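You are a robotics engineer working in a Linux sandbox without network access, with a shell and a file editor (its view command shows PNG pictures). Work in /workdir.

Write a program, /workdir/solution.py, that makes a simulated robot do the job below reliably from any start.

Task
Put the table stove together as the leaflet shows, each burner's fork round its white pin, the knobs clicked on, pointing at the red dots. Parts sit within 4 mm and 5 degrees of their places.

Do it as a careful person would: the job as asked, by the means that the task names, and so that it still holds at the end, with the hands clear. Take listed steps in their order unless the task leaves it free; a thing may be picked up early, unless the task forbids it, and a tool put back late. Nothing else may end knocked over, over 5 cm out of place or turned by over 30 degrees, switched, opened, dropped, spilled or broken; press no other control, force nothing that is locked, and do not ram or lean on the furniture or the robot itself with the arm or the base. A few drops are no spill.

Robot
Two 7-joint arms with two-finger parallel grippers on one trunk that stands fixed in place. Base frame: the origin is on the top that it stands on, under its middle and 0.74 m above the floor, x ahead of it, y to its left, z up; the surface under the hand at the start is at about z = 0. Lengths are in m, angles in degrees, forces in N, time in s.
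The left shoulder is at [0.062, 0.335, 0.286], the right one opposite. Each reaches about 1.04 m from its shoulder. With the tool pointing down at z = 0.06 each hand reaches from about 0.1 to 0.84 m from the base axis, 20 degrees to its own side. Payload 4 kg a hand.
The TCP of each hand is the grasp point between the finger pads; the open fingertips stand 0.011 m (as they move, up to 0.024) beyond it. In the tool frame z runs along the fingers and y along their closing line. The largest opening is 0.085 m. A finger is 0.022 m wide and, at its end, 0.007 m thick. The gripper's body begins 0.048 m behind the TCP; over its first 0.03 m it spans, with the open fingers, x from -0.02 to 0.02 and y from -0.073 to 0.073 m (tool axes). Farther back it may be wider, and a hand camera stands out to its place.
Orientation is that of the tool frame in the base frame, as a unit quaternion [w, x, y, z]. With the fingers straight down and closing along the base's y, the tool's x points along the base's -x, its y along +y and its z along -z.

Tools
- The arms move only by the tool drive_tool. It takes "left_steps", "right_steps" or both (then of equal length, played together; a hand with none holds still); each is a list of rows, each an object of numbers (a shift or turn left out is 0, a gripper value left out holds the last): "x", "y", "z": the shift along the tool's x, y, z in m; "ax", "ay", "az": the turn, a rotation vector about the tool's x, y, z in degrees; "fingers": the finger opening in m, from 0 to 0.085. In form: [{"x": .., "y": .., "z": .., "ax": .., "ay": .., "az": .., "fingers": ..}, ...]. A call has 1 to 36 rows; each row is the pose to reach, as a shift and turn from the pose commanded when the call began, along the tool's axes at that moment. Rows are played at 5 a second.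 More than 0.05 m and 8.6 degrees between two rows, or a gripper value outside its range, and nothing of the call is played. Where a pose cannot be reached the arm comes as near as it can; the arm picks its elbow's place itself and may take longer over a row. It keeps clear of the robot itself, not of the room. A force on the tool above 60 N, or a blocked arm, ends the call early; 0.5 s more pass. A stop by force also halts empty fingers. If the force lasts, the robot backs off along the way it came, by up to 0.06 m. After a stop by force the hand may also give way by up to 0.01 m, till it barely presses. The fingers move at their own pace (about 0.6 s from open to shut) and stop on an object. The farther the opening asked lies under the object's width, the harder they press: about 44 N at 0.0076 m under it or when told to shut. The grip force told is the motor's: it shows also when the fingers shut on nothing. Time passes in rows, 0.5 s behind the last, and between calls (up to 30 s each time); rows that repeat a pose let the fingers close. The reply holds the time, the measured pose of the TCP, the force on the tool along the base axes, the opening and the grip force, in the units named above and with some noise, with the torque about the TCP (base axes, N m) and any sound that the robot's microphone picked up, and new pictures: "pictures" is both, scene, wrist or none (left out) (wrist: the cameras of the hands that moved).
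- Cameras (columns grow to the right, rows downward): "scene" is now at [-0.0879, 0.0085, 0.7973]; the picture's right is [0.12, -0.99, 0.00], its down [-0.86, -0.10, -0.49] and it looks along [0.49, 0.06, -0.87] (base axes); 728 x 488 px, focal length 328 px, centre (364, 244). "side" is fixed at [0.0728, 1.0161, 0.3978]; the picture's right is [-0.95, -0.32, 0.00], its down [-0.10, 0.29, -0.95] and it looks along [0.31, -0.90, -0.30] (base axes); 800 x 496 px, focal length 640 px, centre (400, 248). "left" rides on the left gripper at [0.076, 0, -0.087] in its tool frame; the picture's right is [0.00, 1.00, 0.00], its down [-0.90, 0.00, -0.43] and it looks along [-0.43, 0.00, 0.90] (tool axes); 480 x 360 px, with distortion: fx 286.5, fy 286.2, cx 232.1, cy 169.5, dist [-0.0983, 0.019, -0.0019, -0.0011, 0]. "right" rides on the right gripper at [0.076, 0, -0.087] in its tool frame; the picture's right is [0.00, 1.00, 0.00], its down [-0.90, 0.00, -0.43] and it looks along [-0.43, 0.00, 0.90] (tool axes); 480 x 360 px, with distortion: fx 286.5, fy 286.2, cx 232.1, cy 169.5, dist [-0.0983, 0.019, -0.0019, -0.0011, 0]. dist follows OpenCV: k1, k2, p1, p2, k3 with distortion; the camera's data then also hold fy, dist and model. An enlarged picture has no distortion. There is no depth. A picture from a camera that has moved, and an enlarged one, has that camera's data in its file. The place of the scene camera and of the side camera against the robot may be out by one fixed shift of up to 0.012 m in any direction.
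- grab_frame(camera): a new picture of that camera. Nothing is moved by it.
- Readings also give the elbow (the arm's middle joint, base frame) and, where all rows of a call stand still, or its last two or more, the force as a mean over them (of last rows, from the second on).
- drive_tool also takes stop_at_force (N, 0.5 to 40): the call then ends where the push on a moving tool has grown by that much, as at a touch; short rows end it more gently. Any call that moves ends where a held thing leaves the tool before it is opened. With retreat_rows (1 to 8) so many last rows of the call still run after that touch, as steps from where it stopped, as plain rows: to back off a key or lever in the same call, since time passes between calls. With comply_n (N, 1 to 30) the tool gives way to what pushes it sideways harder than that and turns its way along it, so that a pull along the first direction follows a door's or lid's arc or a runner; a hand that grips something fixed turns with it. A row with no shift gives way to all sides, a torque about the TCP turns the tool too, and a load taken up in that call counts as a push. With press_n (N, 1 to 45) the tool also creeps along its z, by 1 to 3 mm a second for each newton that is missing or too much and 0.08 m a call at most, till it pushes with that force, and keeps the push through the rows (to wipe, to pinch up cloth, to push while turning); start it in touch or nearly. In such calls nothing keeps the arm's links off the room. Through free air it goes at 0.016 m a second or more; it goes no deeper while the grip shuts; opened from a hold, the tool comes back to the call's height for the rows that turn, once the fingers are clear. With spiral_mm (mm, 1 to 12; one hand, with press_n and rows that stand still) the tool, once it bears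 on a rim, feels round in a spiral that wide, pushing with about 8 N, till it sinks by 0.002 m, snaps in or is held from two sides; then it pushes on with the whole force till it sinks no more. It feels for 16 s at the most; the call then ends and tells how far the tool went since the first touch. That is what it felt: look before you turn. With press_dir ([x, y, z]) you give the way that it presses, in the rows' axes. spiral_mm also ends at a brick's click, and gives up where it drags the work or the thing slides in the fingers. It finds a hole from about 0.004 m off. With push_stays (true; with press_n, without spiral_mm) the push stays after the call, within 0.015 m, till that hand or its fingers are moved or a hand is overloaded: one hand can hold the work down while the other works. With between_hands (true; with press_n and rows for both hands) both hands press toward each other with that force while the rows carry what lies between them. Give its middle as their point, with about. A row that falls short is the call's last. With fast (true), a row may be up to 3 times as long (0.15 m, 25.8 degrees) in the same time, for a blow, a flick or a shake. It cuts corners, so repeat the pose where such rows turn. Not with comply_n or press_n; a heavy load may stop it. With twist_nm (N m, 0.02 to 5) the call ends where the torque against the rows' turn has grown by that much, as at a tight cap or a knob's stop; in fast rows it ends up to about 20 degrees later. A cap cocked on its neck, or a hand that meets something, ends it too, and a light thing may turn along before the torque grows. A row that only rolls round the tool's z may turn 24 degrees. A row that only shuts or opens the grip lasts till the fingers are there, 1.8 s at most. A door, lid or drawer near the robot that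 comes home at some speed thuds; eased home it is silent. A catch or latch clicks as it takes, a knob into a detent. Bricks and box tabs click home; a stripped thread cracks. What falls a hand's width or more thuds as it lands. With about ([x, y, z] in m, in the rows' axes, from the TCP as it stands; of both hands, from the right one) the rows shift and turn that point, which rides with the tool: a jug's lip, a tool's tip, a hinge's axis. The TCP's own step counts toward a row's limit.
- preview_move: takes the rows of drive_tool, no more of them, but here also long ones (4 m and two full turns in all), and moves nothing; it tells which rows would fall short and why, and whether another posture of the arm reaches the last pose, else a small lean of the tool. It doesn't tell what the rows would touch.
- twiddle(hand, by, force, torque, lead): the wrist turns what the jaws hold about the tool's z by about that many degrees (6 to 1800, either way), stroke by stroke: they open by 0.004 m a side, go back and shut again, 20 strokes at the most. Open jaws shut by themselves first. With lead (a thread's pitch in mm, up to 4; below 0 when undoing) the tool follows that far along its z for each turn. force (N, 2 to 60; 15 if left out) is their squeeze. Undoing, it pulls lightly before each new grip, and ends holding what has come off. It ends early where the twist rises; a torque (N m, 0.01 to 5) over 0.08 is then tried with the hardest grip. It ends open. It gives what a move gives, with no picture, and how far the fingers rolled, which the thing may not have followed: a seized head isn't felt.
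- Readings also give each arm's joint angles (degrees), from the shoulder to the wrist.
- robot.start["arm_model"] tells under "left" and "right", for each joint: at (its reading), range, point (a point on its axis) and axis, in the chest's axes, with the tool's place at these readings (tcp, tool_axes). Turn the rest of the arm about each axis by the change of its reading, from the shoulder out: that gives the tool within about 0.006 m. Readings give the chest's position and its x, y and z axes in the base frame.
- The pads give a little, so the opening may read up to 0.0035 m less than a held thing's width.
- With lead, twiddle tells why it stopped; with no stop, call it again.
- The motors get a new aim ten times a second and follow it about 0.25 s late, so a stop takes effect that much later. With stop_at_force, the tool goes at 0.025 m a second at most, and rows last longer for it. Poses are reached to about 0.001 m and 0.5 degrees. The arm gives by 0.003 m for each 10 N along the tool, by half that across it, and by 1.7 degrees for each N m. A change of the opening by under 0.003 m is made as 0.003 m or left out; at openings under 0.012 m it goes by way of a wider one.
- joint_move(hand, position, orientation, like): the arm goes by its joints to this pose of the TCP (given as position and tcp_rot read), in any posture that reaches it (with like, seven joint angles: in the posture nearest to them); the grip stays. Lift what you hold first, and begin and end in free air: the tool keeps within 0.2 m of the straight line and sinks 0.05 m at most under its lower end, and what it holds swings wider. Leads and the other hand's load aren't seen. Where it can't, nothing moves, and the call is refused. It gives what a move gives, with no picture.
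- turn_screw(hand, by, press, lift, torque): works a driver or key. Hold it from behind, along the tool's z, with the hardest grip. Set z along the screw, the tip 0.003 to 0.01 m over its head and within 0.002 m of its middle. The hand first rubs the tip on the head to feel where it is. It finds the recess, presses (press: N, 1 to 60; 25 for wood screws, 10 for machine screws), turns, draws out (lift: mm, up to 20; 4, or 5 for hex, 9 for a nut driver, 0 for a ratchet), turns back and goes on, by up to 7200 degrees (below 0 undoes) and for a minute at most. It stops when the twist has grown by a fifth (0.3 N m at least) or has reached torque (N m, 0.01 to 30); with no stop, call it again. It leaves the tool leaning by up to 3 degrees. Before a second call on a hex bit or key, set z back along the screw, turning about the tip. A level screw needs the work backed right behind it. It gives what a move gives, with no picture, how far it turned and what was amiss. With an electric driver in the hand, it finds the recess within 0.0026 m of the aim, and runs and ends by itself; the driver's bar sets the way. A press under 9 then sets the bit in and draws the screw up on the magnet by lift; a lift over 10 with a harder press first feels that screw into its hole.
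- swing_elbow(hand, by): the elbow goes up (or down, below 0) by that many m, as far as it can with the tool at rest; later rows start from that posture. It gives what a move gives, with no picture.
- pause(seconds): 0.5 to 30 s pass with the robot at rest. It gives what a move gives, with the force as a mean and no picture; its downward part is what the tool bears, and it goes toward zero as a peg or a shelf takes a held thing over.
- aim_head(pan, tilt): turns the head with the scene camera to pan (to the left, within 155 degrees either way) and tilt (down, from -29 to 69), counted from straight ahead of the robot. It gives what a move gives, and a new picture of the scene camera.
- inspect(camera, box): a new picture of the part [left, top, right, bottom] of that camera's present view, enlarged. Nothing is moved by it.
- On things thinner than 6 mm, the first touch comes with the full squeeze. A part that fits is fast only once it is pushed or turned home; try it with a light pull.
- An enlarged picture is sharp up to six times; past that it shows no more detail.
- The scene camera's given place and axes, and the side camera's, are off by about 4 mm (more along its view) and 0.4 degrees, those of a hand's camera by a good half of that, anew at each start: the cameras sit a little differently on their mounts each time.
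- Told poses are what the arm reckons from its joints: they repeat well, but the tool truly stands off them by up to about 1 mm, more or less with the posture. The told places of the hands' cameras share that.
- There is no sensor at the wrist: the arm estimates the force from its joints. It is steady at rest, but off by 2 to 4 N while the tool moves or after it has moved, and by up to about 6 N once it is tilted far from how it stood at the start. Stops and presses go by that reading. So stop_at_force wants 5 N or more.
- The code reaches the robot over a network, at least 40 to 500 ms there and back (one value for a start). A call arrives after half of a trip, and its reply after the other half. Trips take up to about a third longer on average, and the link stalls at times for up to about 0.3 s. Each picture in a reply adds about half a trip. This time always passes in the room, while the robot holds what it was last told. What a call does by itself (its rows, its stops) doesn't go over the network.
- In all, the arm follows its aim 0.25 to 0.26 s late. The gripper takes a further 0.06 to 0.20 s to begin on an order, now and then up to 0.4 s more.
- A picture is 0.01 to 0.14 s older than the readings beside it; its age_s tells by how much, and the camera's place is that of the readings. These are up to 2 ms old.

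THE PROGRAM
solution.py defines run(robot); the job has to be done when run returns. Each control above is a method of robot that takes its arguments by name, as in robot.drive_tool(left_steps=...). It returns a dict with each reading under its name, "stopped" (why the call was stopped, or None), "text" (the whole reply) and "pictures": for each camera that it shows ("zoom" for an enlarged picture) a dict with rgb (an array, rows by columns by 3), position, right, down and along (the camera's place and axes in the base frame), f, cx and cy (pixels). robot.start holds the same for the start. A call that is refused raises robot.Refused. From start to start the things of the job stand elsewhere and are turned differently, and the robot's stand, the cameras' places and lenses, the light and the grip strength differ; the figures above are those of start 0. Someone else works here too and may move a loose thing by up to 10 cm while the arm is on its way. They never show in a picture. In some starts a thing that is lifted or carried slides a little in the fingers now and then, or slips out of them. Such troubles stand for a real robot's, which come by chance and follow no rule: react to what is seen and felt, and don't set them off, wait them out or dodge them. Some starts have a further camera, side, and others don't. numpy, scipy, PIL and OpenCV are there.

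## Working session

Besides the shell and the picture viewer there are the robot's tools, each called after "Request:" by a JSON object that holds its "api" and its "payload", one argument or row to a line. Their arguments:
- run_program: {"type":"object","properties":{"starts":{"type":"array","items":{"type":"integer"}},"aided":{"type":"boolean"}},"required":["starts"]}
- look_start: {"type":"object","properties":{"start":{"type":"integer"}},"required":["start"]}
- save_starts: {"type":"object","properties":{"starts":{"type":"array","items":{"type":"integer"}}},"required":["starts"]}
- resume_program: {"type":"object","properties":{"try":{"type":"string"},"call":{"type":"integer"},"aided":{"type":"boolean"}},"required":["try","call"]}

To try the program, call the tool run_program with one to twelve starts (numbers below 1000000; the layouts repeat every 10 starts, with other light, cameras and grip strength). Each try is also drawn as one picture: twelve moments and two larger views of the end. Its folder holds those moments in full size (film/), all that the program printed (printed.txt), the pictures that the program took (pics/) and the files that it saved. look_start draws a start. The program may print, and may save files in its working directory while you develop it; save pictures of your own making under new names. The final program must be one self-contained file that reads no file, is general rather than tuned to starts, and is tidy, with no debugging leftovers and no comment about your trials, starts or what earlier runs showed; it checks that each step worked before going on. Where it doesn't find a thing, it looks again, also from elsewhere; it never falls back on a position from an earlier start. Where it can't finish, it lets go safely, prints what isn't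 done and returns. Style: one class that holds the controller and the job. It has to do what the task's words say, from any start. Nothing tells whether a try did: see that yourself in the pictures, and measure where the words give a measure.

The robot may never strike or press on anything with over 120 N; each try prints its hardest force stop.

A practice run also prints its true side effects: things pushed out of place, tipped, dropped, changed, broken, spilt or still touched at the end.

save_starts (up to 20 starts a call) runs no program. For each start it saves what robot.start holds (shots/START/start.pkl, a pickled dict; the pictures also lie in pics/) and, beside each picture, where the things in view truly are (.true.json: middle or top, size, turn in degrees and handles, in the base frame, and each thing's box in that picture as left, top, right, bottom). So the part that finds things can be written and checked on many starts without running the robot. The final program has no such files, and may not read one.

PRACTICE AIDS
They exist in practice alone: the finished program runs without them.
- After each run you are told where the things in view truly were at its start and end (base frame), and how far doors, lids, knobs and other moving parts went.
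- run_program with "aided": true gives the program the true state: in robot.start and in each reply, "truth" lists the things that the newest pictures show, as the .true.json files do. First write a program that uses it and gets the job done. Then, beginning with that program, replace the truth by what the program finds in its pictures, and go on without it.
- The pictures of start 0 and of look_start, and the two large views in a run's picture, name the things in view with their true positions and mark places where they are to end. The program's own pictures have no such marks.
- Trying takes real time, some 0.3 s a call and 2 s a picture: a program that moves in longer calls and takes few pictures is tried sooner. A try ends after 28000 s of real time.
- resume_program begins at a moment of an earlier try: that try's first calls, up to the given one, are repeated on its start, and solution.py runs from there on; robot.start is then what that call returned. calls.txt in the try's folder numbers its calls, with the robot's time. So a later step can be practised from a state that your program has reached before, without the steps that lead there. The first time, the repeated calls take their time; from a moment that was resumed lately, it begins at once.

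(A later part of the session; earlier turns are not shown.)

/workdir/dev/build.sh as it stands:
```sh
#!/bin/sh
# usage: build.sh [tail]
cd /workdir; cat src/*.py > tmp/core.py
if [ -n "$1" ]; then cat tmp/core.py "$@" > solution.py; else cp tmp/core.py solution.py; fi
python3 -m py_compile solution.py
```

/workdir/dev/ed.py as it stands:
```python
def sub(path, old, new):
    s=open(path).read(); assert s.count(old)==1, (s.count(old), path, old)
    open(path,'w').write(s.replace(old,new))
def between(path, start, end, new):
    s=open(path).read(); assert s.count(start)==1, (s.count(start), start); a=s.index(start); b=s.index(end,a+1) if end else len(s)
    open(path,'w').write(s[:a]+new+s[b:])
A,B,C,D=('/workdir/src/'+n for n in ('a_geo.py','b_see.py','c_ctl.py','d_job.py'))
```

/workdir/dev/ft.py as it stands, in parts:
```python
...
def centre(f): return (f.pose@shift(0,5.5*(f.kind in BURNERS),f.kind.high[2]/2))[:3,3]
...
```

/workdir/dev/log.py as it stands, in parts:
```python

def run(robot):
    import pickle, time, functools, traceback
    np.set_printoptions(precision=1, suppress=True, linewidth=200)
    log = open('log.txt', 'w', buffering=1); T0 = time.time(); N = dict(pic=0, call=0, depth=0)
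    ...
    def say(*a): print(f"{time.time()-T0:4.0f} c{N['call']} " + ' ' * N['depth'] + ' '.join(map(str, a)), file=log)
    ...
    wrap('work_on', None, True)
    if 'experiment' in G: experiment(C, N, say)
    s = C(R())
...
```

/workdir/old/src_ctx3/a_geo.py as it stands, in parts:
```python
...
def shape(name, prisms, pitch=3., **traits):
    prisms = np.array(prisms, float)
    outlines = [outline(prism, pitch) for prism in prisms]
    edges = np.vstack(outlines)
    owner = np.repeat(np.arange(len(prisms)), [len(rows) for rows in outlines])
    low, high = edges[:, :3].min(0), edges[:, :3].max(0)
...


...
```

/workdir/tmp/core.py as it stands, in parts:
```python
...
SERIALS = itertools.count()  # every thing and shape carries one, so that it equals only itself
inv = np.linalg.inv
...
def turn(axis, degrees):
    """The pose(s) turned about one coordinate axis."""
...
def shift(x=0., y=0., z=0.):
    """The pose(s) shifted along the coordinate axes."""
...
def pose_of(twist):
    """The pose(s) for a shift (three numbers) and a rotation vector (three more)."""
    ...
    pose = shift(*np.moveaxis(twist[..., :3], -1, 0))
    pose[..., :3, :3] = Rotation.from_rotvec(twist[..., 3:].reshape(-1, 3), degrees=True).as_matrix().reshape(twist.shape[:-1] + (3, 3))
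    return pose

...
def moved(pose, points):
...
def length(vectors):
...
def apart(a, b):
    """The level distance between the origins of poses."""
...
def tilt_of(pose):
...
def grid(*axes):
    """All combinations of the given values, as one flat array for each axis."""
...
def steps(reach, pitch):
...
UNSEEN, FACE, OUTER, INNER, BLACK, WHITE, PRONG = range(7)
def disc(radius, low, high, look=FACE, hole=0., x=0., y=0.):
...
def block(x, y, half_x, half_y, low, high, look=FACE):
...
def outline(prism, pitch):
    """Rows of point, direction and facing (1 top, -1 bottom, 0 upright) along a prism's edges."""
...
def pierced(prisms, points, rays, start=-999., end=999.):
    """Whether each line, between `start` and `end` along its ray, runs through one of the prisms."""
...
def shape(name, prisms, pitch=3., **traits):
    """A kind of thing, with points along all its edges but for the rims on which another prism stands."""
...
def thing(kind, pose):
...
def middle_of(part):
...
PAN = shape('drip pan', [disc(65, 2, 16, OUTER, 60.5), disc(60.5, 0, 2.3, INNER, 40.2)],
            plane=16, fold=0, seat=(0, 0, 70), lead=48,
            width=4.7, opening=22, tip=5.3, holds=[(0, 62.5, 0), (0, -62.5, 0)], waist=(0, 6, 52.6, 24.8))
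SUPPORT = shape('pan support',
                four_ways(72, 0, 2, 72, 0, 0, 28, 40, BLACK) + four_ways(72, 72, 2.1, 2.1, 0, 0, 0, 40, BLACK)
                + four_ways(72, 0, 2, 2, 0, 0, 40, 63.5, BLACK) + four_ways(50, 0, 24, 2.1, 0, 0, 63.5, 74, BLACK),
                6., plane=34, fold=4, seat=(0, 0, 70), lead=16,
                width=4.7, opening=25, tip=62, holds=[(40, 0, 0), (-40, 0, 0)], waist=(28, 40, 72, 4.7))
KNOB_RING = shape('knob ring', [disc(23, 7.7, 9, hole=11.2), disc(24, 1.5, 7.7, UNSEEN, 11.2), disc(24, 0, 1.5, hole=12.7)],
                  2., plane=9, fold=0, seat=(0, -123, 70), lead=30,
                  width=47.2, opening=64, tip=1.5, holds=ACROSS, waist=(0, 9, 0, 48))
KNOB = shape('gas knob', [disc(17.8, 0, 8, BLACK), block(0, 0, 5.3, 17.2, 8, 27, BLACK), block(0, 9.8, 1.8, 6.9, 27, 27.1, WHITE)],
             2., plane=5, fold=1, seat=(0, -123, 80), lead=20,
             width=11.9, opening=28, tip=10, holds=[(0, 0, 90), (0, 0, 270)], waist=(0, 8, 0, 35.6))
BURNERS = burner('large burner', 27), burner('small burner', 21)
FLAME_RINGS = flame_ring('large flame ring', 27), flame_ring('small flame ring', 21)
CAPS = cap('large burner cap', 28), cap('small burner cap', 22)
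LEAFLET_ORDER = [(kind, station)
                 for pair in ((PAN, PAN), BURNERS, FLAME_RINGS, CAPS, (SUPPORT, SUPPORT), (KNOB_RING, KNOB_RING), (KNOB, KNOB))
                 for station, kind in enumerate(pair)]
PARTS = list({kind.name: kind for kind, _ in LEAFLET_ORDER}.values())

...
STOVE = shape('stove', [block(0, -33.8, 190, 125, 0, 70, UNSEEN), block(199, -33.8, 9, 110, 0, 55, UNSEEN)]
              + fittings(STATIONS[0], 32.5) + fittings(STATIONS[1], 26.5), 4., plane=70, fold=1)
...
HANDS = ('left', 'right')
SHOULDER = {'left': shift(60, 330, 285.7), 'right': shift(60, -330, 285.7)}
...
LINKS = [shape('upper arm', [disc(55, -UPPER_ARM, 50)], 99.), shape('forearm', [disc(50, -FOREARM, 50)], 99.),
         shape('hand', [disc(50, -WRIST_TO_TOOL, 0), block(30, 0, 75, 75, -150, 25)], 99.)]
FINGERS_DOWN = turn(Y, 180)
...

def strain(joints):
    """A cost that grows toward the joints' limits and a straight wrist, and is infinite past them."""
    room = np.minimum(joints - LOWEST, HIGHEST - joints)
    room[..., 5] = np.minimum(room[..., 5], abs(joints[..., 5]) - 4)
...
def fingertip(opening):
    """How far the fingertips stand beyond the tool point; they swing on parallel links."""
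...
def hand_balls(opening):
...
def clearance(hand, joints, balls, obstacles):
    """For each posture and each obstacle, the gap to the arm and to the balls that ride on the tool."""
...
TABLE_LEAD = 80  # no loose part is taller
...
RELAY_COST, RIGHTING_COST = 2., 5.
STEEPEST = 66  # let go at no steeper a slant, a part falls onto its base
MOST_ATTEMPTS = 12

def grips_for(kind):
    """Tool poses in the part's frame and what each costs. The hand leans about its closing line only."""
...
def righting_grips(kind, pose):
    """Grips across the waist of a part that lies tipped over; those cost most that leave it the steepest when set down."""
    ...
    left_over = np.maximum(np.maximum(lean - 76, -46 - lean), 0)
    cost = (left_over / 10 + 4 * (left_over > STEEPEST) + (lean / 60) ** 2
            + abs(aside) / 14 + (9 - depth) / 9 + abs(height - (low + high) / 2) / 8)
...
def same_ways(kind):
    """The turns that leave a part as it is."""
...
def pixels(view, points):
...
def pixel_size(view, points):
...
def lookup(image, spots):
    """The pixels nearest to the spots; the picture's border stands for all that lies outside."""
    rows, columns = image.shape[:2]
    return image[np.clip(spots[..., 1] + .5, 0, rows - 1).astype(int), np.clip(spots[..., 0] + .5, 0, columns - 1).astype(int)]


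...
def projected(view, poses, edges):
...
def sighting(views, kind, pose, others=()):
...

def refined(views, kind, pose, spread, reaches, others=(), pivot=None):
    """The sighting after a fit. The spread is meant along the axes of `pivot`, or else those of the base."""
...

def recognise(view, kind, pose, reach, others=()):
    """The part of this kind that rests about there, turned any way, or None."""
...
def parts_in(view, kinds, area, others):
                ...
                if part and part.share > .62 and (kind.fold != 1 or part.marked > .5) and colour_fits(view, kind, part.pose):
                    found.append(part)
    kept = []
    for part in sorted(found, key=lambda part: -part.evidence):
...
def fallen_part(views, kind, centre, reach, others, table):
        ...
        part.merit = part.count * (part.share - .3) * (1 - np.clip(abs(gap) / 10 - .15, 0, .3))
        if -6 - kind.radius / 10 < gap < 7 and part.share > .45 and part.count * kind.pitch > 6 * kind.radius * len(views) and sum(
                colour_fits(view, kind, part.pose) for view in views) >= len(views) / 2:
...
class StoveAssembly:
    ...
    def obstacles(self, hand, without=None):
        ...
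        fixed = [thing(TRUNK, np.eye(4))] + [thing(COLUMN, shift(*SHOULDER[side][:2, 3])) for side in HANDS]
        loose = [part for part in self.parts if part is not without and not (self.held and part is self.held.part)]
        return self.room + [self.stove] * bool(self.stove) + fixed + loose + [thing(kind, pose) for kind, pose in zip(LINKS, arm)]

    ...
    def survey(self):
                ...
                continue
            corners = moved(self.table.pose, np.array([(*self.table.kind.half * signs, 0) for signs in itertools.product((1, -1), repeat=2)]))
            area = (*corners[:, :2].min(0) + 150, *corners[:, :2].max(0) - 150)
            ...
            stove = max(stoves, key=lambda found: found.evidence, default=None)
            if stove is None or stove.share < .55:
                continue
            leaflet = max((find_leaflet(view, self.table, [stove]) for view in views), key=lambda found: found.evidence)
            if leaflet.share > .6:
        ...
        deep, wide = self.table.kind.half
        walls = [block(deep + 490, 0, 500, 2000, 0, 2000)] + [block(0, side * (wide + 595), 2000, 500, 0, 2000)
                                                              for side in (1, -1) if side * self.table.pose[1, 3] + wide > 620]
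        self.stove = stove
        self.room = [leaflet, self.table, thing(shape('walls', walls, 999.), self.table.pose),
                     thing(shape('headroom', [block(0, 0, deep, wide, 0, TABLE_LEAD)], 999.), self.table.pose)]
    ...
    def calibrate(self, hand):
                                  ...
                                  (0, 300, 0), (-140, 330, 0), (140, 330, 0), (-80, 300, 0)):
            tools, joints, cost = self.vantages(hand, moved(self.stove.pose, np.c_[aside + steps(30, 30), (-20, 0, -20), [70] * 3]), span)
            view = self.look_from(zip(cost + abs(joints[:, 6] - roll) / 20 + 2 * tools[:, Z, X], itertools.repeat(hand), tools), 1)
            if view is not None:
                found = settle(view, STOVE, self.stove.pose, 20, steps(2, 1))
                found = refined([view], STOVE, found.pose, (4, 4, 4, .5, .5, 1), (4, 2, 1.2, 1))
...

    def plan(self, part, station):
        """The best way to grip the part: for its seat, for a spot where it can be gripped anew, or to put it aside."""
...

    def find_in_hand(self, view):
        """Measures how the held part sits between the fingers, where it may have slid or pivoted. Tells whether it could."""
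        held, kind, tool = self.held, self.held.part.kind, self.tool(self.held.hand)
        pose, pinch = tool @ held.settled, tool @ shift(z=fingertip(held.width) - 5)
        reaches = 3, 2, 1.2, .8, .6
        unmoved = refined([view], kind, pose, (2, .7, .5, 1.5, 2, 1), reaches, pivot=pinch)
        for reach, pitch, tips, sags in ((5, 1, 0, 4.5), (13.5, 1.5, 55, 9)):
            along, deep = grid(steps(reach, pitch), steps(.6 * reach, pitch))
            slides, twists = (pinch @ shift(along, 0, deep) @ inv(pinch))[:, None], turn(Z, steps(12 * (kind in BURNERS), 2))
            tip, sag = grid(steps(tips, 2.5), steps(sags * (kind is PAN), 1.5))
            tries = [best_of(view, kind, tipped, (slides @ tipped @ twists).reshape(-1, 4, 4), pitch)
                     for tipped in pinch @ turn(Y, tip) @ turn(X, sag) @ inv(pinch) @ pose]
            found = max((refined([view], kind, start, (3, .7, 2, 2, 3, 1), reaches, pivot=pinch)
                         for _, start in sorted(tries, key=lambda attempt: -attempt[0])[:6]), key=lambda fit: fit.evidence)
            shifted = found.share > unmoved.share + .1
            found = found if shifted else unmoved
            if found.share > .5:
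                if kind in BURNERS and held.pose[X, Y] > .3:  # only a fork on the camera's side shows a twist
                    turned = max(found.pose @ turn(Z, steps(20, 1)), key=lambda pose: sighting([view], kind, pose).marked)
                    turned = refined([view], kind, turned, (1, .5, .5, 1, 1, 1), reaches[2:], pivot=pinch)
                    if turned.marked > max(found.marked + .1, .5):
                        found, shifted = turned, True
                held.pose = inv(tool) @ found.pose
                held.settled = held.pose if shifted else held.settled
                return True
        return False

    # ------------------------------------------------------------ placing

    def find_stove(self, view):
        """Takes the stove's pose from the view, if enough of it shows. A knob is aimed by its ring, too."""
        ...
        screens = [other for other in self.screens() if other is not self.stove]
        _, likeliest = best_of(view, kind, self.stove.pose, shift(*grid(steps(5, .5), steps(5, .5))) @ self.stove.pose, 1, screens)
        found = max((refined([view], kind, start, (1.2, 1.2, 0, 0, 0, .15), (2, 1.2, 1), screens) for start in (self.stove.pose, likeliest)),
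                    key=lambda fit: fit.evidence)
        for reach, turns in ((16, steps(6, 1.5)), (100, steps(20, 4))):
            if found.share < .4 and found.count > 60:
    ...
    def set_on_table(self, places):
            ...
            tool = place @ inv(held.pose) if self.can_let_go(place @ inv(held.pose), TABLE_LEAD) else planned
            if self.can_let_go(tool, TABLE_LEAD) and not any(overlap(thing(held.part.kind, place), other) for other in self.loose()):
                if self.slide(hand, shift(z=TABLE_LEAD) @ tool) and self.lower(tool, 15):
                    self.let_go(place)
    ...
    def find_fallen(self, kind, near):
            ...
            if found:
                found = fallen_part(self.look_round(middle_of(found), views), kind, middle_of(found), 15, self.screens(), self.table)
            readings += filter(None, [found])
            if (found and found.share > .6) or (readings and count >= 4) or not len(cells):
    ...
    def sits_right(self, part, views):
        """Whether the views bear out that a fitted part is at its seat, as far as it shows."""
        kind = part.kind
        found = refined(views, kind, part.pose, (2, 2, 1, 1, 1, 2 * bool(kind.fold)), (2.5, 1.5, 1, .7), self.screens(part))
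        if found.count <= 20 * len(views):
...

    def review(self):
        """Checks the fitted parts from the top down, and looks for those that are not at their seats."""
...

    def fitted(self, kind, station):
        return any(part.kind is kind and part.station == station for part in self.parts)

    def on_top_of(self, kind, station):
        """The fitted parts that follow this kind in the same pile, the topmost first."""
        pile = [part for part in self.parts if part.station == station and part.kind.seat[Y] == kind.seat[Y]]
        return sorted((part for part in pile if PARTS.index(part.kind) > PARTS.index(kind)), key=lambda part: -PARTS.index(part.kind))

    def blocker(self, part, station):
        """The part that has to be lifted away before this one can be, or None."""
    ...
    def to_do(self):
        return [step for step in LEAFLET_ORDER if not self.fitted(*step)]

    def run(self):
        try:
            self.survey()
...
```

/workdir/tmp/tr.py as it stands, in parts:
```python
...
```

```bash
cd /workdir; cp -r src old/src_ctx7; awk 'length>120 && length<=130 {print substr(FILENAME,5,1) FNR": "$0}' src/*.py
```

```text
a168:     edges = np.vstack([np.c_[rows, np.full(len(rows), i)] for i, rows in enumerate(outline(prism, pitch) for prism in prisms)])
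a173:     return SimpleNamespace(serial=next(SERIALS), name=name, prisms=prisms, points=points, ways=edges[:, 3:6], facing=edges[:, 6],
a174:                            owner=owner, look=prisms[owner, 8], pitch=pitch, low=low, high=high, radius=high[0], **traits)
a237: KNOB_RING = shape('knob ring', [disc(23, 7.7, 9, hole=11.2), disc(24, 1.5, 7.7, UNSEEN, 11.2), disc(24, 0, 1.5, hole=12.7)],
a247:                  for pair in ((PAN, PAN), BURNERS, FLAME_RINGS, CAPS, (SUPPORT, SUPPORT), (KNOB_RING, KNOB_RING), (KNOB, KNOB))
a303:     return np.degrees(np.stack([swing, slope, 0 * swing, bend, np.arctan2(side * rest[..., 1, 2], side * rest[..., 0, 2]),
a339:         if length(halfway - (before + after) / 2).max() < 120 and (np.minimum(before, after) - halfway)[:, Z].max() < 25:
a402:     """Grips across the waist of a part that lies tipped over; those cost most that leave it the steepest when set down."""
a407:     grips = turn(Z, angle) @ shift(0, side, height) @ FINGERS_DOWN @ turn(Y, lean) @ shift(aside, 0, depth - fingertip(width))
b21:     pose[:3, :3] = Rotation.from_matrix(np.transpose([picture[axis] for axis in ('right', 'down', 'along')])).as_matrix()
b46:     return image[np.clip(spots[..., 1] + .5, 0, rows - 1).astype(int), np.clip(spots[..., 0] + .5, 0, columns - 1).astype(int)]
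b184:     found.count, found.share, found.marked = len(hits), np.mean(hits or [0]), np.mean(telling) if len(telling) > 6 else 0.
b193:     fitted, _, views = adjust(views, kind, lambda x: (pivot @ pose_of(x) @ inv(pivot) @ pose, np.eye(4)), spread, reaches, others)
b212:     return refined([view], kind, pose, (4, 4, 0, 0, 0, 5 * bool(kind.fold or tilt_of(pose))), (pitch + 1, 1.5, 1, .7), others)
b241:         scores.append(sum(cv2.filter2D(field[..., i], -1, kernel[..., i], borderType=cv2.BORDER_CONSTANT) for i in (0, 1)))
b246:         poses.append(shift(area[0] + column * pitch, area[1] + row * pitch, height) @ turn(Z, angles[which[row, column]]))
b294:                 if part and part.share > .62 and (kind.fold != 1 or part.marked > .5) and colour_fits(view, kind, part.pose):
b321:     """Points within reach at which the middle of a fallen part may be: just over one of the bearers, and among edges."""
b323:     places = np.transpose(grid(centre[X] + steps(reach, pitch), centre[Y] + steps(reach, pitch), np.arange(4, 185, pitch)))
b354:         aspect = np.rint(np.degrees(np.arccos(z)) / 12).astype(int), np.rint(np.degrees(np.arctan2(y, x)) / 15).astype(int)
b355:         spots, ways = projected(view, some, SimpleNamespace(points=kind.points[samples[aspect]], ways=kind.ways[samples[aspect]]))
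b366:     poses = shift(*places[chance.integers(len(places), size=np.clip(60 * len(places), 4000 * int(kind.radius), 500000))].T)
b370:     for fineness, skip, kept, brood in ((7, 5, 3000, 30), (10, 3, 700, 70), (16, 2, 150, 150), (26, 1, 60, 200), (40, 1, 8, 1)):
b412:         green |= (plan_view(view, greenness(cv2.GaussianBlur(view.rgb, (0, 0), 1)), area, 0, pitch) > .1).astype(np.uint8)
b421:     return thing(shape('table', [block(0, 0, *half, -50, 0)], 999., half=half), shift(*centre) @ turn(Z, angle - 90 * quarters))
c45:         return self.room + [self.stove] * bool(self.stove) + fixed + loose + [thing(kind, pose) for kind, pose in zip(LINKS, arm)]
c103:         if self.held and self.held.hand == hand and (self.opening(hand) < 1.5 or 'left the tool' in str(reply['stopped'])):
c117:         rows = [dict(zip(('x', 'y', 'z', 'ax', 'ay', 'az'), (twist * ([.001] * 3 + [1] * 3) * (i + 1) / count).tolist()))
c124:         return self.slide(hand, goal, stop_at_force=17 if cramped else 8) or length((goal - self.tool(hand))[:3, 3]) < slack
c181:             stoves = [settle(view, STOVE, pose, 8, steps(4, 2)) for view in views for pose in candidates(view, STOVE, area, 0, 4)]
c192:                                                               for side in (1, -1) if side * self.table.pose[1, 3] + wide > 620]
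c231:                 cost += 4 * pierced(other.kind.prisms, moved(local, point + 40 * rays), rays @ local[:3, :3].T, 0, span - 40)
c325:             covered = (lookup(cv2.erode(lens.free, np.ones((25, 25))), pixels(lens, points)) > 0) & (pixel_size(lens, points) < 2)
c359:             cost += 3 * (side == hand) * (length((flat - pose)[:, :3].reshape(-1, 12) * np.tile((60, 60, 60, 1), 3)) < 55)
c362:         near = np.array([other.kind in PARTS or other.kind is STOVE or other.kind.name == 'table' for other in obstacles])
c406:                                      + 2 * np.maximum(*[abs(apart(spots, SHOULDER[hand]) - 470) for hand in HANDS]))[:40]]
c418:                 offer(hand, ways[picks[hand][:, few[grip]].argmin()] @ grips[few[grip]], cost.min(), spot=spots[spot, 0, 0])
d55:         """Measures how the held part sits between the fingers, where it may have slid or pivoted. Tells whether it could."""
d62:             slides, twists = (pinch @ shift(along, 0, deep) @ inv(pinch))[:, None], turn(Z, steps(12 * (kind in BURNERS), 2))
d67:                          for _, start in sorted(tries, key=lambda attempt: -attempt[0])[:6]), key=lambda fit: fit.evidence)
d72:                     turned = max(found.pose @ turn(Z, steps(20, 1)), key=lambda pose: sighting([view], kind, pose).marked)
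d197:         slants = [pose_of([(0, 0, 0, *line * slant * side) for side in (1, -1)]) for slant in (0, 20, 35, 48, 57, STEEPEST)]
d233:         return length(miss[:2]) < 3.8 and abs(miss[2]) < 2.8 and tilt_of(pose) < 5 and abs(turned) < (8 if kind in BURNERS else 5)
d238:         found = refined(views, kind, part.pose, (2, 2, 1, 1, 1, 2 * bool(kind.fold)), (2.5, 1.5, 1, .7), self.screens(part))
d241:         coloured = kind not in CAPS + FLAME_RINGS or sum(colour_fits(view, kind, found.pose) for view in views) >= len(views) / 2
d247:             parts = sorted((part for part in self.parts if part.station == station), key=lambda part: -PARTS.index(part.kind))
```

```bash
cd /workdir; cat > tmp/tidy1.py <<'E'
import sys; sys.path.insert(0,'dev')
from ed import *
# ---- a
sub(A,"""    pose[..., :3, :3] = Rotation.from_rotvec(twist[..., 3:].reshape(-1, 3), degrees=True).as_matrix().reshape(twist.shape[:-1] + (3, 3))
""","""    rotation = Rotation.from_rotvec(twist[..., 3:].reshape(-1, 3), degrees=True)
    pose[..., :3, :3] = rotation.as_matrix().reshape(twist.shape[:-1] + (3, 3))
""")
sub(A,"""    edges = np.vstack([np.c_[rows, np.full(len(rows), i)] for i, rows in enumerate(outline(prism, pitch) for prism in prisms)])
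""","""    outlines = [outline(prism, pitch) for prism in prisms]
    edges = np.vstack([np.c_[rows, np.full(len(rows), i)] for i, rows in enumerate(outlines)])
""")
sub(A,"""    return SimpleNamespace(serial=next(SERIALS), name=name, prisms=prisms, points=points, ways=edges[:, 3:6], facing=edges[:, 6],
                           owner=owner, look=prisms[owner, 8], pitch=pitch, low=low, high=high, radius=high[0], **traits)
""","""    return SimpleNamespace(serial=next(SERIALS), name=name, prisms=prisms, low=low, high=high, radius=high[0],
                           pitch=pitch, points=points, ways=edges[:, 3:6], facing=edges[:, 6], owner=owner,
                           look=prisms[owner, 8], **traits)
""")
sub(A,"""shape('knob ring', [disc(23, 7.7, 9, hole=11.2), disc(24, 1.5, 7.7, UNSEEN, 11.2), disc(24, 0, 1.5, hole=12.7)],
""","""shape('knob ring',
                  [disc(23, 7.7, 9, hole=11.2), disc(24, 1.5, 7.7, UNSEEN, 11.2), disc(24, 0, 1.5, hole=12.7)],
""")
sub(A,"""KNOB = shape('gas knob', [disc(17.8, 0, 8, BLACK), block(0, 0, 5.3, 17.2, 8, 27, BLACK), block(0, 9.8, 1.8, 6.9, 27, 27.1, WHITE)],
""","""KNOB = shape('gas knob',
             [disc(17.8, 0, 8, BLACK), block(0, 0, 5.3, 17.2, 8, 27, BLACK), block(0, 9.8, 1.8, 6.9, 27, 27.1, WHITE)],
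""")
between(A,"LEAFLET_ORDER = [","PARTS = list(","""PAIRS = (PAN, PAN), BURNERS, FLAME_RINGS, CAPS, (SUPPORT, SUPPORT), (KNOB_RING, KNOB_RING), (KNOB, KNOB)
LEAFLET_ORDER = [(kind, station) for pair in PAIRS for station, kind in enumerate(pair)]
""")
between(A,"    return np.degrees(np.stack([swing, slope","\n\ndef strain","""    roll = np.arctan2(side * rest[..., 1, 2], side * rest[..., 0, 2])
    nod = side * np.arccos(np.clip(rest[..., 2, 2], -1, 1))
    spin = np.arctan2(side * rest[..., 2, 1], -side * rest[..., 2, 0])
    return np.degrees(np.stack([swing, slope, 0 * swing, bend, roll, nod, spin], -1))
""")
sub(A,"""        if length(halfway - (before + after) / 2).max() < 120 and (np.minimum(before, after) - halfway)[:, Z].max() < 25:
""","""        bulge, sag = length(halfway - (before + after) / 2), (np.minimum(before, after) - halfway)[:, Z]
        if bulge.max() < 120 and sag.max() < 25:
""")
sub(A,"Grips across the waist of a part that lies tipped over; those cost most that leave it the steepest when set down.","Grips across the waist of a part that lies tipped over. The steeper they leave it, the more they cost.")
sub(A,"""    grips = turn(Z, angle) @ shift(0, side, height) @ FINGERS_DOWN @ turn(Y, lean) @ shift(aside, 0, depth - fingertip(width))
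""","""    grips = (turn(Z, angle) @ shift(0, side, height) @ FINGERS_DOWN @ turn(Y, lean)
             @ shift(aside, 0, depth - fingertip(width)))
""")
# ---- b
sub(B,"""    pose[:3, :3] = Rotation.from_matrix(np.transpose([picture[axis] for axis in ('right', 'down', 'along')])).as_matrix()
""","""    pose[:3, :3] = Rotation.from_matrix(np.transpose([picture['right'], picture['down'], picture['along']])).as_matrix()
""")
sub(B,"""    rows, columns = image.shape[:2]
    return image[np.clip(spots[..., 1] + .5, 0, rows - 1).astype(int), np.clip(spots[..., 0] + .5, 0, columns - 1).astype(int)]
""","""    row, column = (np.clip(spots[..., 1 - axis] + .5, 0, image.shape[axis] - 1).astype(int) for axis in (0, 1))
    return image[row, column]
""")
sub(B,"""    found.count, found.share, found.marked = len(hits), np.mean(hits or [0]), np.mean(telling) if len(telling) > 6 else 0.
""","""    found.count, found.share = len(hits), np.mean(hits or [0])
    found.marked = np.mean(telling) if len(telling) > 6 else 0.
""")
sub(B,"""    fitted, _, views = adjust(views, kind, lambda x: (pivot @ pose_of(x) @ inv(pivot) @ pose, np.eye(4)), spread, reaches, others)
""","""    local = inv(pivot) @ pose
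    fitted, _, views = adjust(views, kind, lambda x: (pivot @ pose_of(x) @ local, np.eye(4)), spread, reaches, others)
""")
sub(B,"""    return refined([view], kind, pose, (4, 4, 0, 0, 0, 5 * bool(kind.fold or tilt_of(pose))), (pitch + 1, 1.5, 1, .7), others)
""","""    spread = 4, 4, 0, 0, 0, 5 * bool(kind.fold or tilt_of(pose))
    return refined([view], kind, pose, spread, (pitch + 1, 1.5, 1, .7), others)
""")
sub(B,"""        scores.append(sum(cv2.filter2D(field[..., i], -1, kernel[..., i], borderType=cv2.BORDER_CONSTANT) for i in (0, 1)))
""","""        scores.append(sum(cv2.filter2D(field[..., i], -1, kernel[..., i], borderType=cv2.BORDER_CONSTANT)
                          for i in (0, 1)))
""")
sub(B,"""        poses.append(shift(area[0] + column * pitch, area[1] + row * pitch, height) @ turn(Z, angles[which[row, column]]))
""","""        place = shift(area[0] + column * pitch, area[1] + row * pitch, height)
        poses.append(place @ turn(Z, angles[which[row, column]]))
""")
sub(B,"""                if part and part.share > .62 and (kind.fold != 1 or part.marked > .5) and colour_fits(view, kind, part.pose):
""","""                sure = part and part.share > .62 and (kind.fold != 1 or part.marked > .5)
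                if sure and colour_fits(view, kind, part.pose):
""")
sub(B,"Points within reach at which the middle of a fallen part may be: just over one of the bearers, and among edges.","Points within reach at which the middle of a fallen part may be: just over a bearer, and among edges.")
sub(B,"""    places = np.transpose(grid(centre[X] + steps(reach, pitch), centre[Y] + steps(reach, pitch), np.arange(4, 185, pitch)))
""","""    offsets = steps(reach, pitch)
    places = np.transpose(grid(centre[X] + offsets, centre[Y] + offsets, np.arange(4, 185, pitch)))
""")
sub(B,"""        aspect = np.rint(np.degrees(np.arccos(z)) / 12).astype(int), np.rint(np.degrees(np.arctan2(y, x)) / 15).astype(int)
        spots, ways = projected(view, some, SimpleNamespace(points=kind.points[samples[aspect]], ways=kind.ways[samples[aspect]]))
""","""        aspect = tuple(np.rint(np.degrees([np.arccos(z) / 12, np.arctan2(y, x) / 15])).astype(int))
        edges = SimpleNamespace(points=kind.points[samples[aspect]], ways=kind.ways[samples[aspect]])
        spots, ways = projected(view, some, edges)
""")
sub(B,"""    poses = shift(*places[chance.integers(len(places), size=np.clip(60 * len(places), 4000 * int(kind.radius), 500000))].T)
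""","""    tries = np.clip(60 * len(places), 4000 * int(kind.radius), 500000)
    poses = shift(*places[chance.integers(len(places), size=tries)].T)
""")
sub(B,"""    for fineness, skip, kept, brood in ((7, 5, 3000, 30), (10, 3, 700, 70), (16, 2, 150, 150), (26, 1, 60, 200), (40, 1, 8, 1)):
""","""    rounds = (7, 5, 3000, 30), (10, 3, 700, 70), (16, 2, 150, 150), (26, 1, 60, 200), (40, 1, 8, 1)
    for fineness, skip, kept, brood in rounds:
""")
between(B,"        if -6 - kind.radius / 10 < gap < 7 and","            found.append(part)\n    part = max","""        resting = -6 - kind.radius / 10 < gap < 7
        plain = part.share > .45 and part.count * kind.pitch > 6 * kind.radius * len(views)
        if resting and plain and coloured(views, kind, part.pose):
""")
sub(B,'''def recognise(view''','''def coloured(views, kind, pose):
    """Whether the part has its kind's colour in at least half of the views."""
    return 2 * sum(colour_fits(view, kind, pose) for view in views) >= len(views)


def recognise(view''')
sub(B,"""        green |= (plan_view(view, greenness(cv2.GaussianBlur(view.rgb, (0, 0), 1)), area, 0, pitch) > .1).astype(np.uint8)
""","""        tint = greenness(cv2.GaussianBlur(view.rgb, (0, 0), 1))
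        green |= (plan_view(view, tint, area, 0, pitch) > .1).astype(np.uint8)
""")
sub(B,"""    return thing(shape('table', [block(0, 0, *half, -50, 0)], 999., half=half), shift(*centre) @ turn(Z, angle - 90 * quarters))
""","""    top = shape('table', [block(0, 0, *half, -50, 0)], 999., half=half)
    return thing(top, shift(*centre) @ turn(Z, angle - 90 * quarters))


def find_stoves(view, table):
    \"\"\"Readings of a stove that stands on the table.\"\"\"
    corners = moved(table.pose, table.kind.high * [(1, 1, 0), (1, -1, 0), (-1, 1, 0), (-1, -1, 0)])[:, :2]
    area = (*corners.min(0) + 150, *corners.max(0) - 150)
    return [settle(view, STOVE, pose, 8, steps(4, 2)) for pose in candidates(view, STOVE, area, 0, 4)]
""".replace("table.kind.high * [(1, 1, 0), (1, -1, 0), (-1, 1, 0), (-1, -1, 0)]","np.r_[table.kind.half, 0] * [(1, 1, 0), (1, -1, 0), (-1, 1, 0), (-1, -1, 0)]"))
# ---- c
sub(C,"""        return self.room + [self.stove] * bool(self.stove) + fixed + loose + [thing(kind, pose) for kind, pose in zip(LINKS, arm)]
""","""        return self.room + [self.stove] * bool(self.stove) + fixed + parts + list(map(thing, LINKS, arm))
""")
sub(C,"""        loose = [part for part in self.parts if part is not without and not (self.held and part is self.held.part)]
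""","""        parts = [part for part in self.parts if part is not without and not (self.held and part is self.held.part)]
""")
sub(C,"""        if self.held and self.held.hand == hand and (self.opening(hand) < 1.5 or 'left the tool' in str(reply['stopped'])):
""","""        empty = self.opening(hand) < 1.5 or 'left the tool' in str(reply['stopped'])
        if empty and self.held and self.held.hand == hand:
""")
sub(C,"""        rows = [dict(zip(('x', 'y', 'z', 'ax', 'ay', 'az'), (twist * ([.001] * 3 + [1] * 3) * (i + 1) / count).tolist()))
                for i in range(count)]
""","""        values = np.linspace(0, np.r_[twist[:3] / 1000, twist[3:]], count + 1)[1:].tolist()
        rows = [dict(zip(('x', 'y', 'z', 'ax', 'ay', 'az'), row)) for row in values]
""")
sub(C,"""        return self.slide(hand, goal, stop_at_force=17 if cramped else 8) or length((goal - self.tool(hand))[:3, 3]) < slack
""","""        unhindered = self.slide(hand, goal, stop_at_force=17 if cramped else 8)
        return unhindered or length((goal - self.tool(hand))[:3, 3]) < slack
""")
between(C,"            corners = moved(self.table.pose, np.array([(*self","            if stove is None or stove.share","""            stoves = [found for view in views for found in find_stoves(view, self.table)]
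            stove = max(stoves, key=lambda found: found.evidence, default=None)
""")
between(C,"        walls = [block(deep + 490","        self.stove = stove\n","""        far_sides = [side for side in (1, -1) if side * self.table.pose[Y, 3] + wide > 620]
        walls = [block(deep + 490, 0, 500, 2000, 0, 2000)]
        walls += [block(0, side * (wide + 595), 2000, 500, 0, 2000) for side in far_sides]
""")
sub(C,"""                cost += 4 * pierced(other.kind.prisms, moved(local, point + 40 * rays), rays @ local[:3, :3].T, 0, span - 40)
""","""                starts = moved(local, point + 40 * rays)
                cost += 4 * pierced(other.kind.prisms, starts, rays @ local[:3, :3].T, 0, span - 40)
""")
between(C,"            tools, joints, cost = self.vantages(hand, moved(self.stove.pose, np.c_[aside","            if view is not None:\n                found = settle","""            targets = moved(self.stove.pose, np.array([(aside - 30, -20, 70), (aside, 0, 70), (aside + 30, -20, 70)]))
            tools, joints, cost = self.vantages(hand, targets, span)
            cost += abs(joints[:, 6] - roll) / 20 + 2 * tools[:, Z, X]
            view = self.look_from(zip(cost, itertools.repeat(hand), tools), 1)
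""")
sub(C,"""            covered = (lookup(cv2.erode(lens.free, np.ones((25, 25))), pixels(lens, points)) > 0) & (pixel_size(lens, points) < 2)
            lookouts[hand] = tools, joints, covered, 1 / (4 + cost)
""","""            covered = lookup(cv2.erode(lens.free, np.ones((25, 25))), pixels(lens, points)) > 0
            lookouts[hand] = tools, joints, covered & (pixel_size(lens, points) < 2), 1 / (4 + cost)
""")
sub(C,"""            cost += 3 * (side == hand) * (length((flat - pose)[:, :3].reshape(-1, 12) * np.tile((60, 60, 60, 1), 3)) < 55)
""","""            difference = length(((flat - pose) * (60, 60, 60, 1)).reshape(-1, 16))
            cost += 3 * (side == hand) * (difference < 55)
""")
sub(C,"""        near = np.array([other.kind in PARTS or other.kind is STOVE or other.kind.name == 'table' for other in obstacles])
        gaps = clearance(hand, joints[able], hand_balls(opening), obstacles).min(1) - np.where(near, .8, 8)
""","""        margins = [.8 if other.kind in (*PARTS, STOVE, self.table.kind) else 8 for other in obstacles]
        gaps = clearance(hand, joints[able], hand_balls(opening), obstacles).min(1) - margins
""")
between(C,"    def plan(self, part, station):",None,'''    def relay_spots(self, part, seat):
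        """Free poses on the table that are handy for both arms, on the part's way to its seat."""
        spots, fold = self.free_spots(part), part.kind.fold
        unhandy = np.maximum(*[abs(apart(spots, SHOULDER[hand]) - 470) for hand in HANDS])
        spots = spots[np.argsort(apart(spots, part.pose) + apart(spots, seat) + 2 * unhandy)[:40]]
        return (spots[:, None] @ turn(Z, np.arange(0, 360 / fold, 30) if fold else [0])).reshape(-1, 4, 4)

    def plan(self, part, station):
        """The best way to grip the part: for its seat, for a spot where it can be gripped anew, or to put it aside."""
        kind, ways, plans = part.kind, same_ways(part.kind)[:, None], []
        grips, awkward = grips_for(kind)
        picks = {hand: self.rate(hand, part, part.pose @ ways @ grips, TABLE_LEAD, kind.opening, True) + awkward
                 for hand in HANDS}

        def offer(hand, grips, cost, width=kind.width, opening=kind.opening, station=None, spot=None):
            plans.append(SimpleNamespace(cost=cost.min(), hand=hand, grip=grips.reshape(-1, 4, 4)[cost.argmin()],
                                         width=width, opening=opening, station=station, spot=spot))

        def best():
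            return min(plans, key=lambda plan: plan.cost)

        def at_spots(hand, spots, cost):
            few = np.argsort(cost)[:4]
            tools = spots[:, None, None] @ ways[::1 if kind.fold else 2] @ grips[few]
            return few, self.rate(hand, part, tools, TABLE_LEAD, kind.opening).min(1) + cost[few]

        if station is None:
            for hand in HANDS:
                offer(hand, ways @ grips, picks[hand])
            return best()
        seat = self.seat(kind, station)
        puts = {hand: self.rate(hand, part, seat @ ways @ grips, kind.lead, kind.opening).min(0) for hand in HANDS}
        for hand in HANDS:
            offer(hand, ways @ grips, picks[hand] + puts[hand], station=station)
        if best().cost > RELAY_COST + 2.5 and len(spots := self.relay_spots(part, seat)):
            onward = np.min([at_spots(hand, spots, puts[hand] + awkward)[1].min(1) for hand in HANDS], 0)
            for hand in HANDS:
                few, cost = at_spots(hand, spots, picks[hand].min(0))
                cost += onward[:, None] + RELAY_COST
                spot, column = np.unravel_index(cost.argmin(), cost.shape)
                way = ways[picks[hand][:, few[column]].argmin()]
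                offer(hand, way @ grips[few[column]], cost.min(), spot=spots[spot])
        if best().cost > (RIGHTING_COST if tilt_of(part.pose) > 10 else 12):
            grips, awkward = righting_grips(kind, part.pose)
            width, opening = kind.waist[3], kind.waist[3] + 14
            for hand in HANDS if len(grips) else ():
                cost = self.rate(hand, part, part.pose @ grips, TABLE_LEAD, opening, True)
                offer(hand, grips, cost + awkward + RIGHTING_COST, width, opening)
        return best()
''')
# ---- d
between(D,"    def find_in_hand(self, view):","    # ------------------------------------------------------------ placing",'''    def find_in_hand(self, view):
        """Measures how the held part sits in the fingers, where it may have slid or pivoted. Tells whether it could."""
        held, kind, tool = self.held, self.held.part.kind, self.tool(self.held.hand)
        pose, pinch = tool @ held.settled, tool @ shift(z=fingertip(held.width) - 5)
        reaches, twists = (3, 2, 1.2, .8, .6), turn(Z, steps(12 * (kind in BURNERS), 2))
        unmoved = refined([view], kind, pose, (2, .7, .5, 1.5, 2, 1), reaches, pivot=pinch)
        for reach, pitch, tips, sags in ((5, 1, 0, 4.5), (13.5, 1.5, 55, 9)):
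            along, deep = grid(steps(reach, pitch), steps(.6 * reach, pitch))
            slides = (pinch @ shift(along, 0, deep) @ inv(pinch))[:, None]
            tip, sag = grid(steps(tips, 2.5), steps(sags * (kind is PAN), 1.5))
            tries = [best_of(view, kind, tipped, (slides @ tipped @ twists).reshape(-1, 4, 4), pitch)
                     for tipped in pinch @ turn(Y, tip) @ turn(X, sag) @ inv(pinch) @ pose]
            tries.sort(key=lambda attempt: -attempt[0])
            found = strongest(refined([view], kind, start, (3, .7, 2, 2, 3, 1), reaches, pivot=pinch)
                              for _, start in tries[:6])
            shifted = found.share > unmoved.share + .1
            found = found if shifted else unmoved
            if found.share <= .5:
                continue
            if kind in BURNERS and held.pose[X, Y] > .3:  # only a fork on the camera's side shows a twist
                start = max(found.pose @ turn(Z, steps(20, 1)), key=lambda pose: sighting([view], kind, pose).marked)
                turned = refined([view], kind, start, (1, .5, .5, 1, 1, 1), reaches[2:], pivot=pinch)
                if turned.marked > max(found.marked + .1, .5):
                    found, shifted = turned, True
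            held.pose = inv(tool) @ found.pose
            held.settled = held.pose if shifted else held.settled
            return True
        return False

''')
sub(B,'''def refined(views''','''def strongest(sightings):
    """The sighting with the most evidence, or None."""
    return max(sightings, key=lambda found: found.evidence, default=None)


def refined(views''')
sub(C,"""            stoves = [found for view in views for found in find_stoves(view, self.table)]
            stove = max(stoves, key=lambda found: found.evidence, default=None)
""","""            stove = strongest(found for view in views for found in find_stoves(view, self.table))
""")
sub(C,"""max((find_leaflet(view, self.table, [stove]) for view in views), key=lambda found: found.evidence)""","""strongest(find_leaflet(view, self.table, [stove]) for view in views)""")
between(D,"        _, likeliest = best_of(view, kind, self.stove.pose","        for reach, turns in ((16","""        nearby = shift(*grid(steps(5, .5), steps(5, .5))) @ self.stove.pose
        _, likeliest = best_of(view, kind, self.stove.pose, nearby, 1, screens)
        found = strongest(refined([view], kind, start, (1.2, 1.2, 0, 0, 0, .15), (2, 1.2, 1), screens)
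                          for start in (self.stove.pose, likeliest))
""")
sub(D,"""            if self.can_let_go(tool, TABLE_LEAD) and not any(overlap(thing(held.part.kind, place), other) for other in self.loose()):
""","""            taken = any(overlap(thing(held.part.kind, place), other) for other in self.loose())
            if self.can_let_go(tool, TABLE_LEAD) and not taken:
""")
sub(D,"""        slants = [pose_of([(0, 0, 0, *line * slant * side) for side in (1, -1)]) for slant in (0, 20, 35, 48, 57, STEEPEST)]
        for poses in slants""","""        slants = [pose_of([(0, 0, 0, *line * slant * side) for side in (1, -1)]) for slant in SLANTS]
        for poses in slants""")
sub(A,"STEEPEST = 66  # let go at no steeper a slant, a part falls onto its base\n","SLANTS = 0, 20, 35, 48, 57, 66  # let go at no steeper a slant, a part falls onto its base\n")
sub(A,"left_over > STEEPEST","left_over > SLANTS[-1]")
sub(D,"""                found = fallen_part(self.look_round(middle_of(found), views), kind, middle_of(found), 15, self.screens(), self.table)
""","""                views = self.look_round(middle_of(found), views)
                found = fallen_part(views, kind, middle_of(found), 15, self.screens(), self.table)
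""")
sub(D,"""        return length(miss[:2]) < 3.8 and abs(miss[2]) < 2.8 and tilt_of(pose) < 5 and abs(turned) < (8 if kind in BURNERS else 5)
""","""        aligned = tilt_of(pose) < 5 and abs(turned) < (8 if kind in BURNERS else 5)
        return aligned and length(miss[:2]) < 3.8 and abs(miss[Z]) < 2.8
""")
between(D,"        kind = part.kind\n        found = refined(views, kind, part.pose, (2, 2, 1, 1, 1","    def review(self):",'''        kind, spread = part.kind, (2, 2, 1, 1, 1, 2 * bool(part.kind.fold))
        found = refined(views, kind, part.pose, spread, (2.5, 1.5, 1, .7), self.screens(part))
        if found.count <= 20 * len(views):
            return True
        if kind in CAPS + FLAME_RINGS and not coloured(views, kind, found.pose):
            return False
        return found.share > .4 and self.at_seat(found.pose, kind, part.station)

    def fitted_at(self, station):
        """The parts that are fitted at a station, in the reverse of the leaflet's order."""
        parts = [part for part in self.parts if part.station == station]
        return sorted(parts, key=lambda part: -PARTS.index(part.kind))

''')
sub(D,"""            parts = sorted((part for part in self.parts if part.station == station), key=lambda part: -PARTS.index(part.kind))
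""","""            parts = self.fitted_at(station)
""")
between(D,"    def fitted(self, kind, station):","    def blocker(",'''    def on_top_of(self, kind, station):
        """The fitted parts that follow this kind in the same pile, the topmost first."""
        return [part for part in self.fitted_at(station)
                if part.kind.seat[Y] == kind.seat[Y] and PARTS.index(part.kind) > PARTS.index(kind)]

''')
sub(D,"""        return [step for step in LEAFLET_ORDER if not self.fitted(*step)]
""","""        \"\"\"The leaflet's steps, as kind and station, that are still open.\"\"\"
        done = [(part.kind, part.station) for part in self.parts]
        return [step for step in LEAFLET_ORDER if step not in done]
""")
E
python3 tmp/tidy1.py && dev/build.sh dev/log.py; awk 'length>120 {print substr(FILENAME,5,1) FNR": "$0}' src/*.py; grep -n "STEEPEST\|self.fitted(" src/*.py dev/*.py
```

```text
(no output)
```

```bash
cd /workdir; python3 - <<'E'
import sys; sys.path.insert(0,'dev')
from ed import *
between(D,"    def run(self):\n","\n\ndef run(robot):",'''    def assemble(self):
        """Takes the leaflet's steps in their order, until a last check finds every part at its seat."""
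        self.survey()
        for hand in HANDS:
            self.calibrate(hand)
        self.search(PARTS)
        attempts = []
        while self.to_do():
            kind, station = step = self.to_do()[0]
            if attempts.count(step) >= MOST_ATTEMPTS:
                raise RuntimeError(f'the {kind.name} could not be fitted')
            attempts.append(step)
            self.work_on(kind, station)
            if not self.to_do():
                self.review()

    def run(self):
        """Does the job. However that ends, it lets go safely and takes the hands clear."""
        try:
            self.assemble()
            print('The stove is put together.')
        except Exception as trouble:
            print(f'Stopped: {trouble}. Not fitted:', ', '.join(kind.name for kind, _ in self.to_do()) or 'none')
        if self.held:
            self.let_go_here()
        for hand in HANDS:
            self.park(hand)
''')
sub('dev/log.py',"    if 'experiment' in G:","""    asm = C.assemble
    def asm2(s):
        try: asm(s)
        except Exception: say('Error', traceback.format_exc()); raise
    C.assemble = asm2
    if 'experiment' in G:""")
E
dev/build.sh dev/log.py; cat tmp/t4.py | head -30; OMP_NUM_THREADS=1 timeout 500 python3 tmp/t4.py 2>&1 | tail -12 | cut -c1-250; rm -f runs/01[0-7]*/v*.pkl; df -h /workdir | tail -1
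```

```text
import sys; sys.path.insert(0,'/workdir/dev')
from viz import *
from tr import *
def world(s):
    st=start(s); S=StoveAssembly(SimpleNamespace(start=st)); tt=[true_thing(t) for t in truth(s)]
    for t in tt: t.pose[2,3]=0
    S.table=find_table([view_of(st['pictures']['scene'],np.eye(4))]); deep,wide=S.table.kind.half
    walls = [block(deep + 490, 0, 500, 2000, 0, 2000)] + [block(0, side * (wide + 595), 2000, 500, 0, 2000) for side in (1, -1) if side * S.table.pose[1, 3] + wide > 620]
    S.stove=[t for t in tt if t.kind is STOVE][0]; S.parts=[t for t in tt if t.kind in PARTS]
    S.room=[t for t in tt if t.kind is LEAFLET]+[thing(shape('walls', walls, 999.), S.table.pose),thing(shape('table', [block(0, 0, deep, wide, -50, 0)], 999.), S.table.pose)]
    for h in HANDS: setq(S,h,PARKED[h])
    return S
def setq(S,h,q):
    T=links(h,q)[2]; S.state[h+'_joint angles']=q*JOINT_SIGNS[h]; S.state[h+'_position']=T[:3,3]/1000; S.state[h+'_tcp_rot']=np.roll(Rotation.from_matrix(T[:3,:3]).as_quat(),1)
def lean(g): return np.degrees(np.arcsin(g[2,0]))
if __name__=='__main__':
  for s in range(10):
    S=world(s); out=[]; t0=time.time()
    for kind,stn in LEAFLET_ORDER:
        o=kind.name[0]+kind.name[-3:]+':'
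        for k in range(3):
            p,x=min(((S.plan(x,stn),x) for x in S.parts if x.kind is kind and x.station is None),key=lambda p:p[0].cost); p.part=x
            o+=f'{p.hand[0]}{lean(p.grip):.0f}({p.cost:.1f})'
            if p.spot is None or not np.isfinite(p.cost): p.part.pose=S.seat(kind,stn); p.part.station=stn; break
            p.part.pose=p.spot; o+='>'
        out.append(o)
    print(s,round(time.time()-t0),' '.join(out))
0 69 dpan:l-0(inf) dpan:l-0(inf) lner:l-0(1.2) sner:r-0(1.6) ling:r-0(1.0) sing:l-23(3.8) lcap:l-0(0.9) scap:r-0(1.2) port:l-0(0.3) port:r-0(0.3) king:l-0(inf) king:l-0(inf) gnob:r-0(1.5) gnob:l-30(8.8)>r-0(1.7)
1 37 dpan:l-0(inf) dpan:l-0(inf) lner:r-0(0.7) sner:r-0(0.2) ling:l-0(0.8) sing:r-0(0.9) lcap:r8(1.4) scap:r-0(1.2) port:r-0(0.3) port:r-0(0.5) king:l-0(inf) king:l-0(inf) gnob:r-0(1.5) gnob:r-8(2.1)
2 34 dpan:l-0(inf) dpan:l-0(inf) lner:l16(2.8) sner:r-30(4.2) ling:l-0(0.7) sing:r-0(1.0) lcap:l-0(0.9) scap:r-0(1.1) port:r-0(0.4) port:l-0(0.4) king:l-0(inf) king:l-0(inf) gnob:l-0(1.4) gnob:r-0(2.1)
3 51 dpan:l-0(inf) dpan:l-0(inf) lner:r-0(0.8) sner:r-0(0.4) ling:l-0(0.8) sing:r-30(6.4) lcap:r-8(1.7) scap:r-0(1.1) port:r-0(0.3) port:r-0(0.5) king:l-0(inf) king:l-0(inf) gnob:r-0(1.5) gnob:l-8(6.2)>r-8(1.9)
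4 45 dpan:l-0(inf) dpan:l-0(inf) lner:l-23(3.0) sner:r-16(1.8) ling:l-0(0.7) sing:r-0(1.0) lcap:l-0(0.8) scap:r-0(1.2) port:l-0(0.3) port:r-0(0.3) king:l-0(inf) king:l-0(inf) gnob:l-0(1.3) gnob:r-23(3.8)
5 40 dpan:l-0(inf) dpan:l-0(inf) lner:l-16(3.0) sner:l-8(1.7) ling:l-0(0.7) sing:r-0(1.0) lcap:l-0(0.9) scap:r-0(1.1) port:l-0(0.3) port:r-0(0.3) king:l-0(inf) king:l-0(inf) gnob:r-0(1.3) gnob:l-0(1.4)
6 46 dpan:l-0(inf) dpan:l-0(inf) lner:r8(1.4) sner:r-0(0.2) ling:l-0(1.1) sing:r-0(1.0) lcap:r-0(1.2) scap:r-0(1.1) port:r-0(0.3) port:r-0(0.7) king:l-0(inf) king:l-0(inf) gnob:r-0(1.6) gnob:r-16(4.3)
7 41 dpan:l-0(inf) dpan:l-0(inf) lner:r16(3.1) sner:r-8(2.2) ling:l16(1.8) sing:r-8(1.3) lcap:r-8(1.8) scap:r-8(1.6) port:r-0(0.3) port:l-0(0.5) king:l-0(inf) king:l-0(inf) gnob:r-0(1.6) gnob:r-0(1.7)
8 42 dpan:l-0(inf) dpan:l-0(inf) lner:r23(3.2) sner:r-16(3.0) ling:l-0(0.7) sing:l-8(2.6) lcap:l-0(0.8) scap:r-0(1.1) port:r-0(0.4) port:l-0(0.3) king:l-0(inf) king:l-0(inf) gnob:r-0(1.3) gnob:l-16(2.3)
9 48 dpan:l-0(inf) dpan:l-0(inf) lner:r-8(1.6) sner:r-0(0.8) ling:r-0(1.1) sing:r-0(0.9) lcap:l-0(1.0) scap:r-0(1.1) port:r-0(0.2) port:r-0(0.5) king:l-0(inf) king:l-0(inf) gnob:r-0(1.4) gnob:r8(6.2)>l-0(1.9)
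/dev/vda        252G  9.0G   73G  11% /
```

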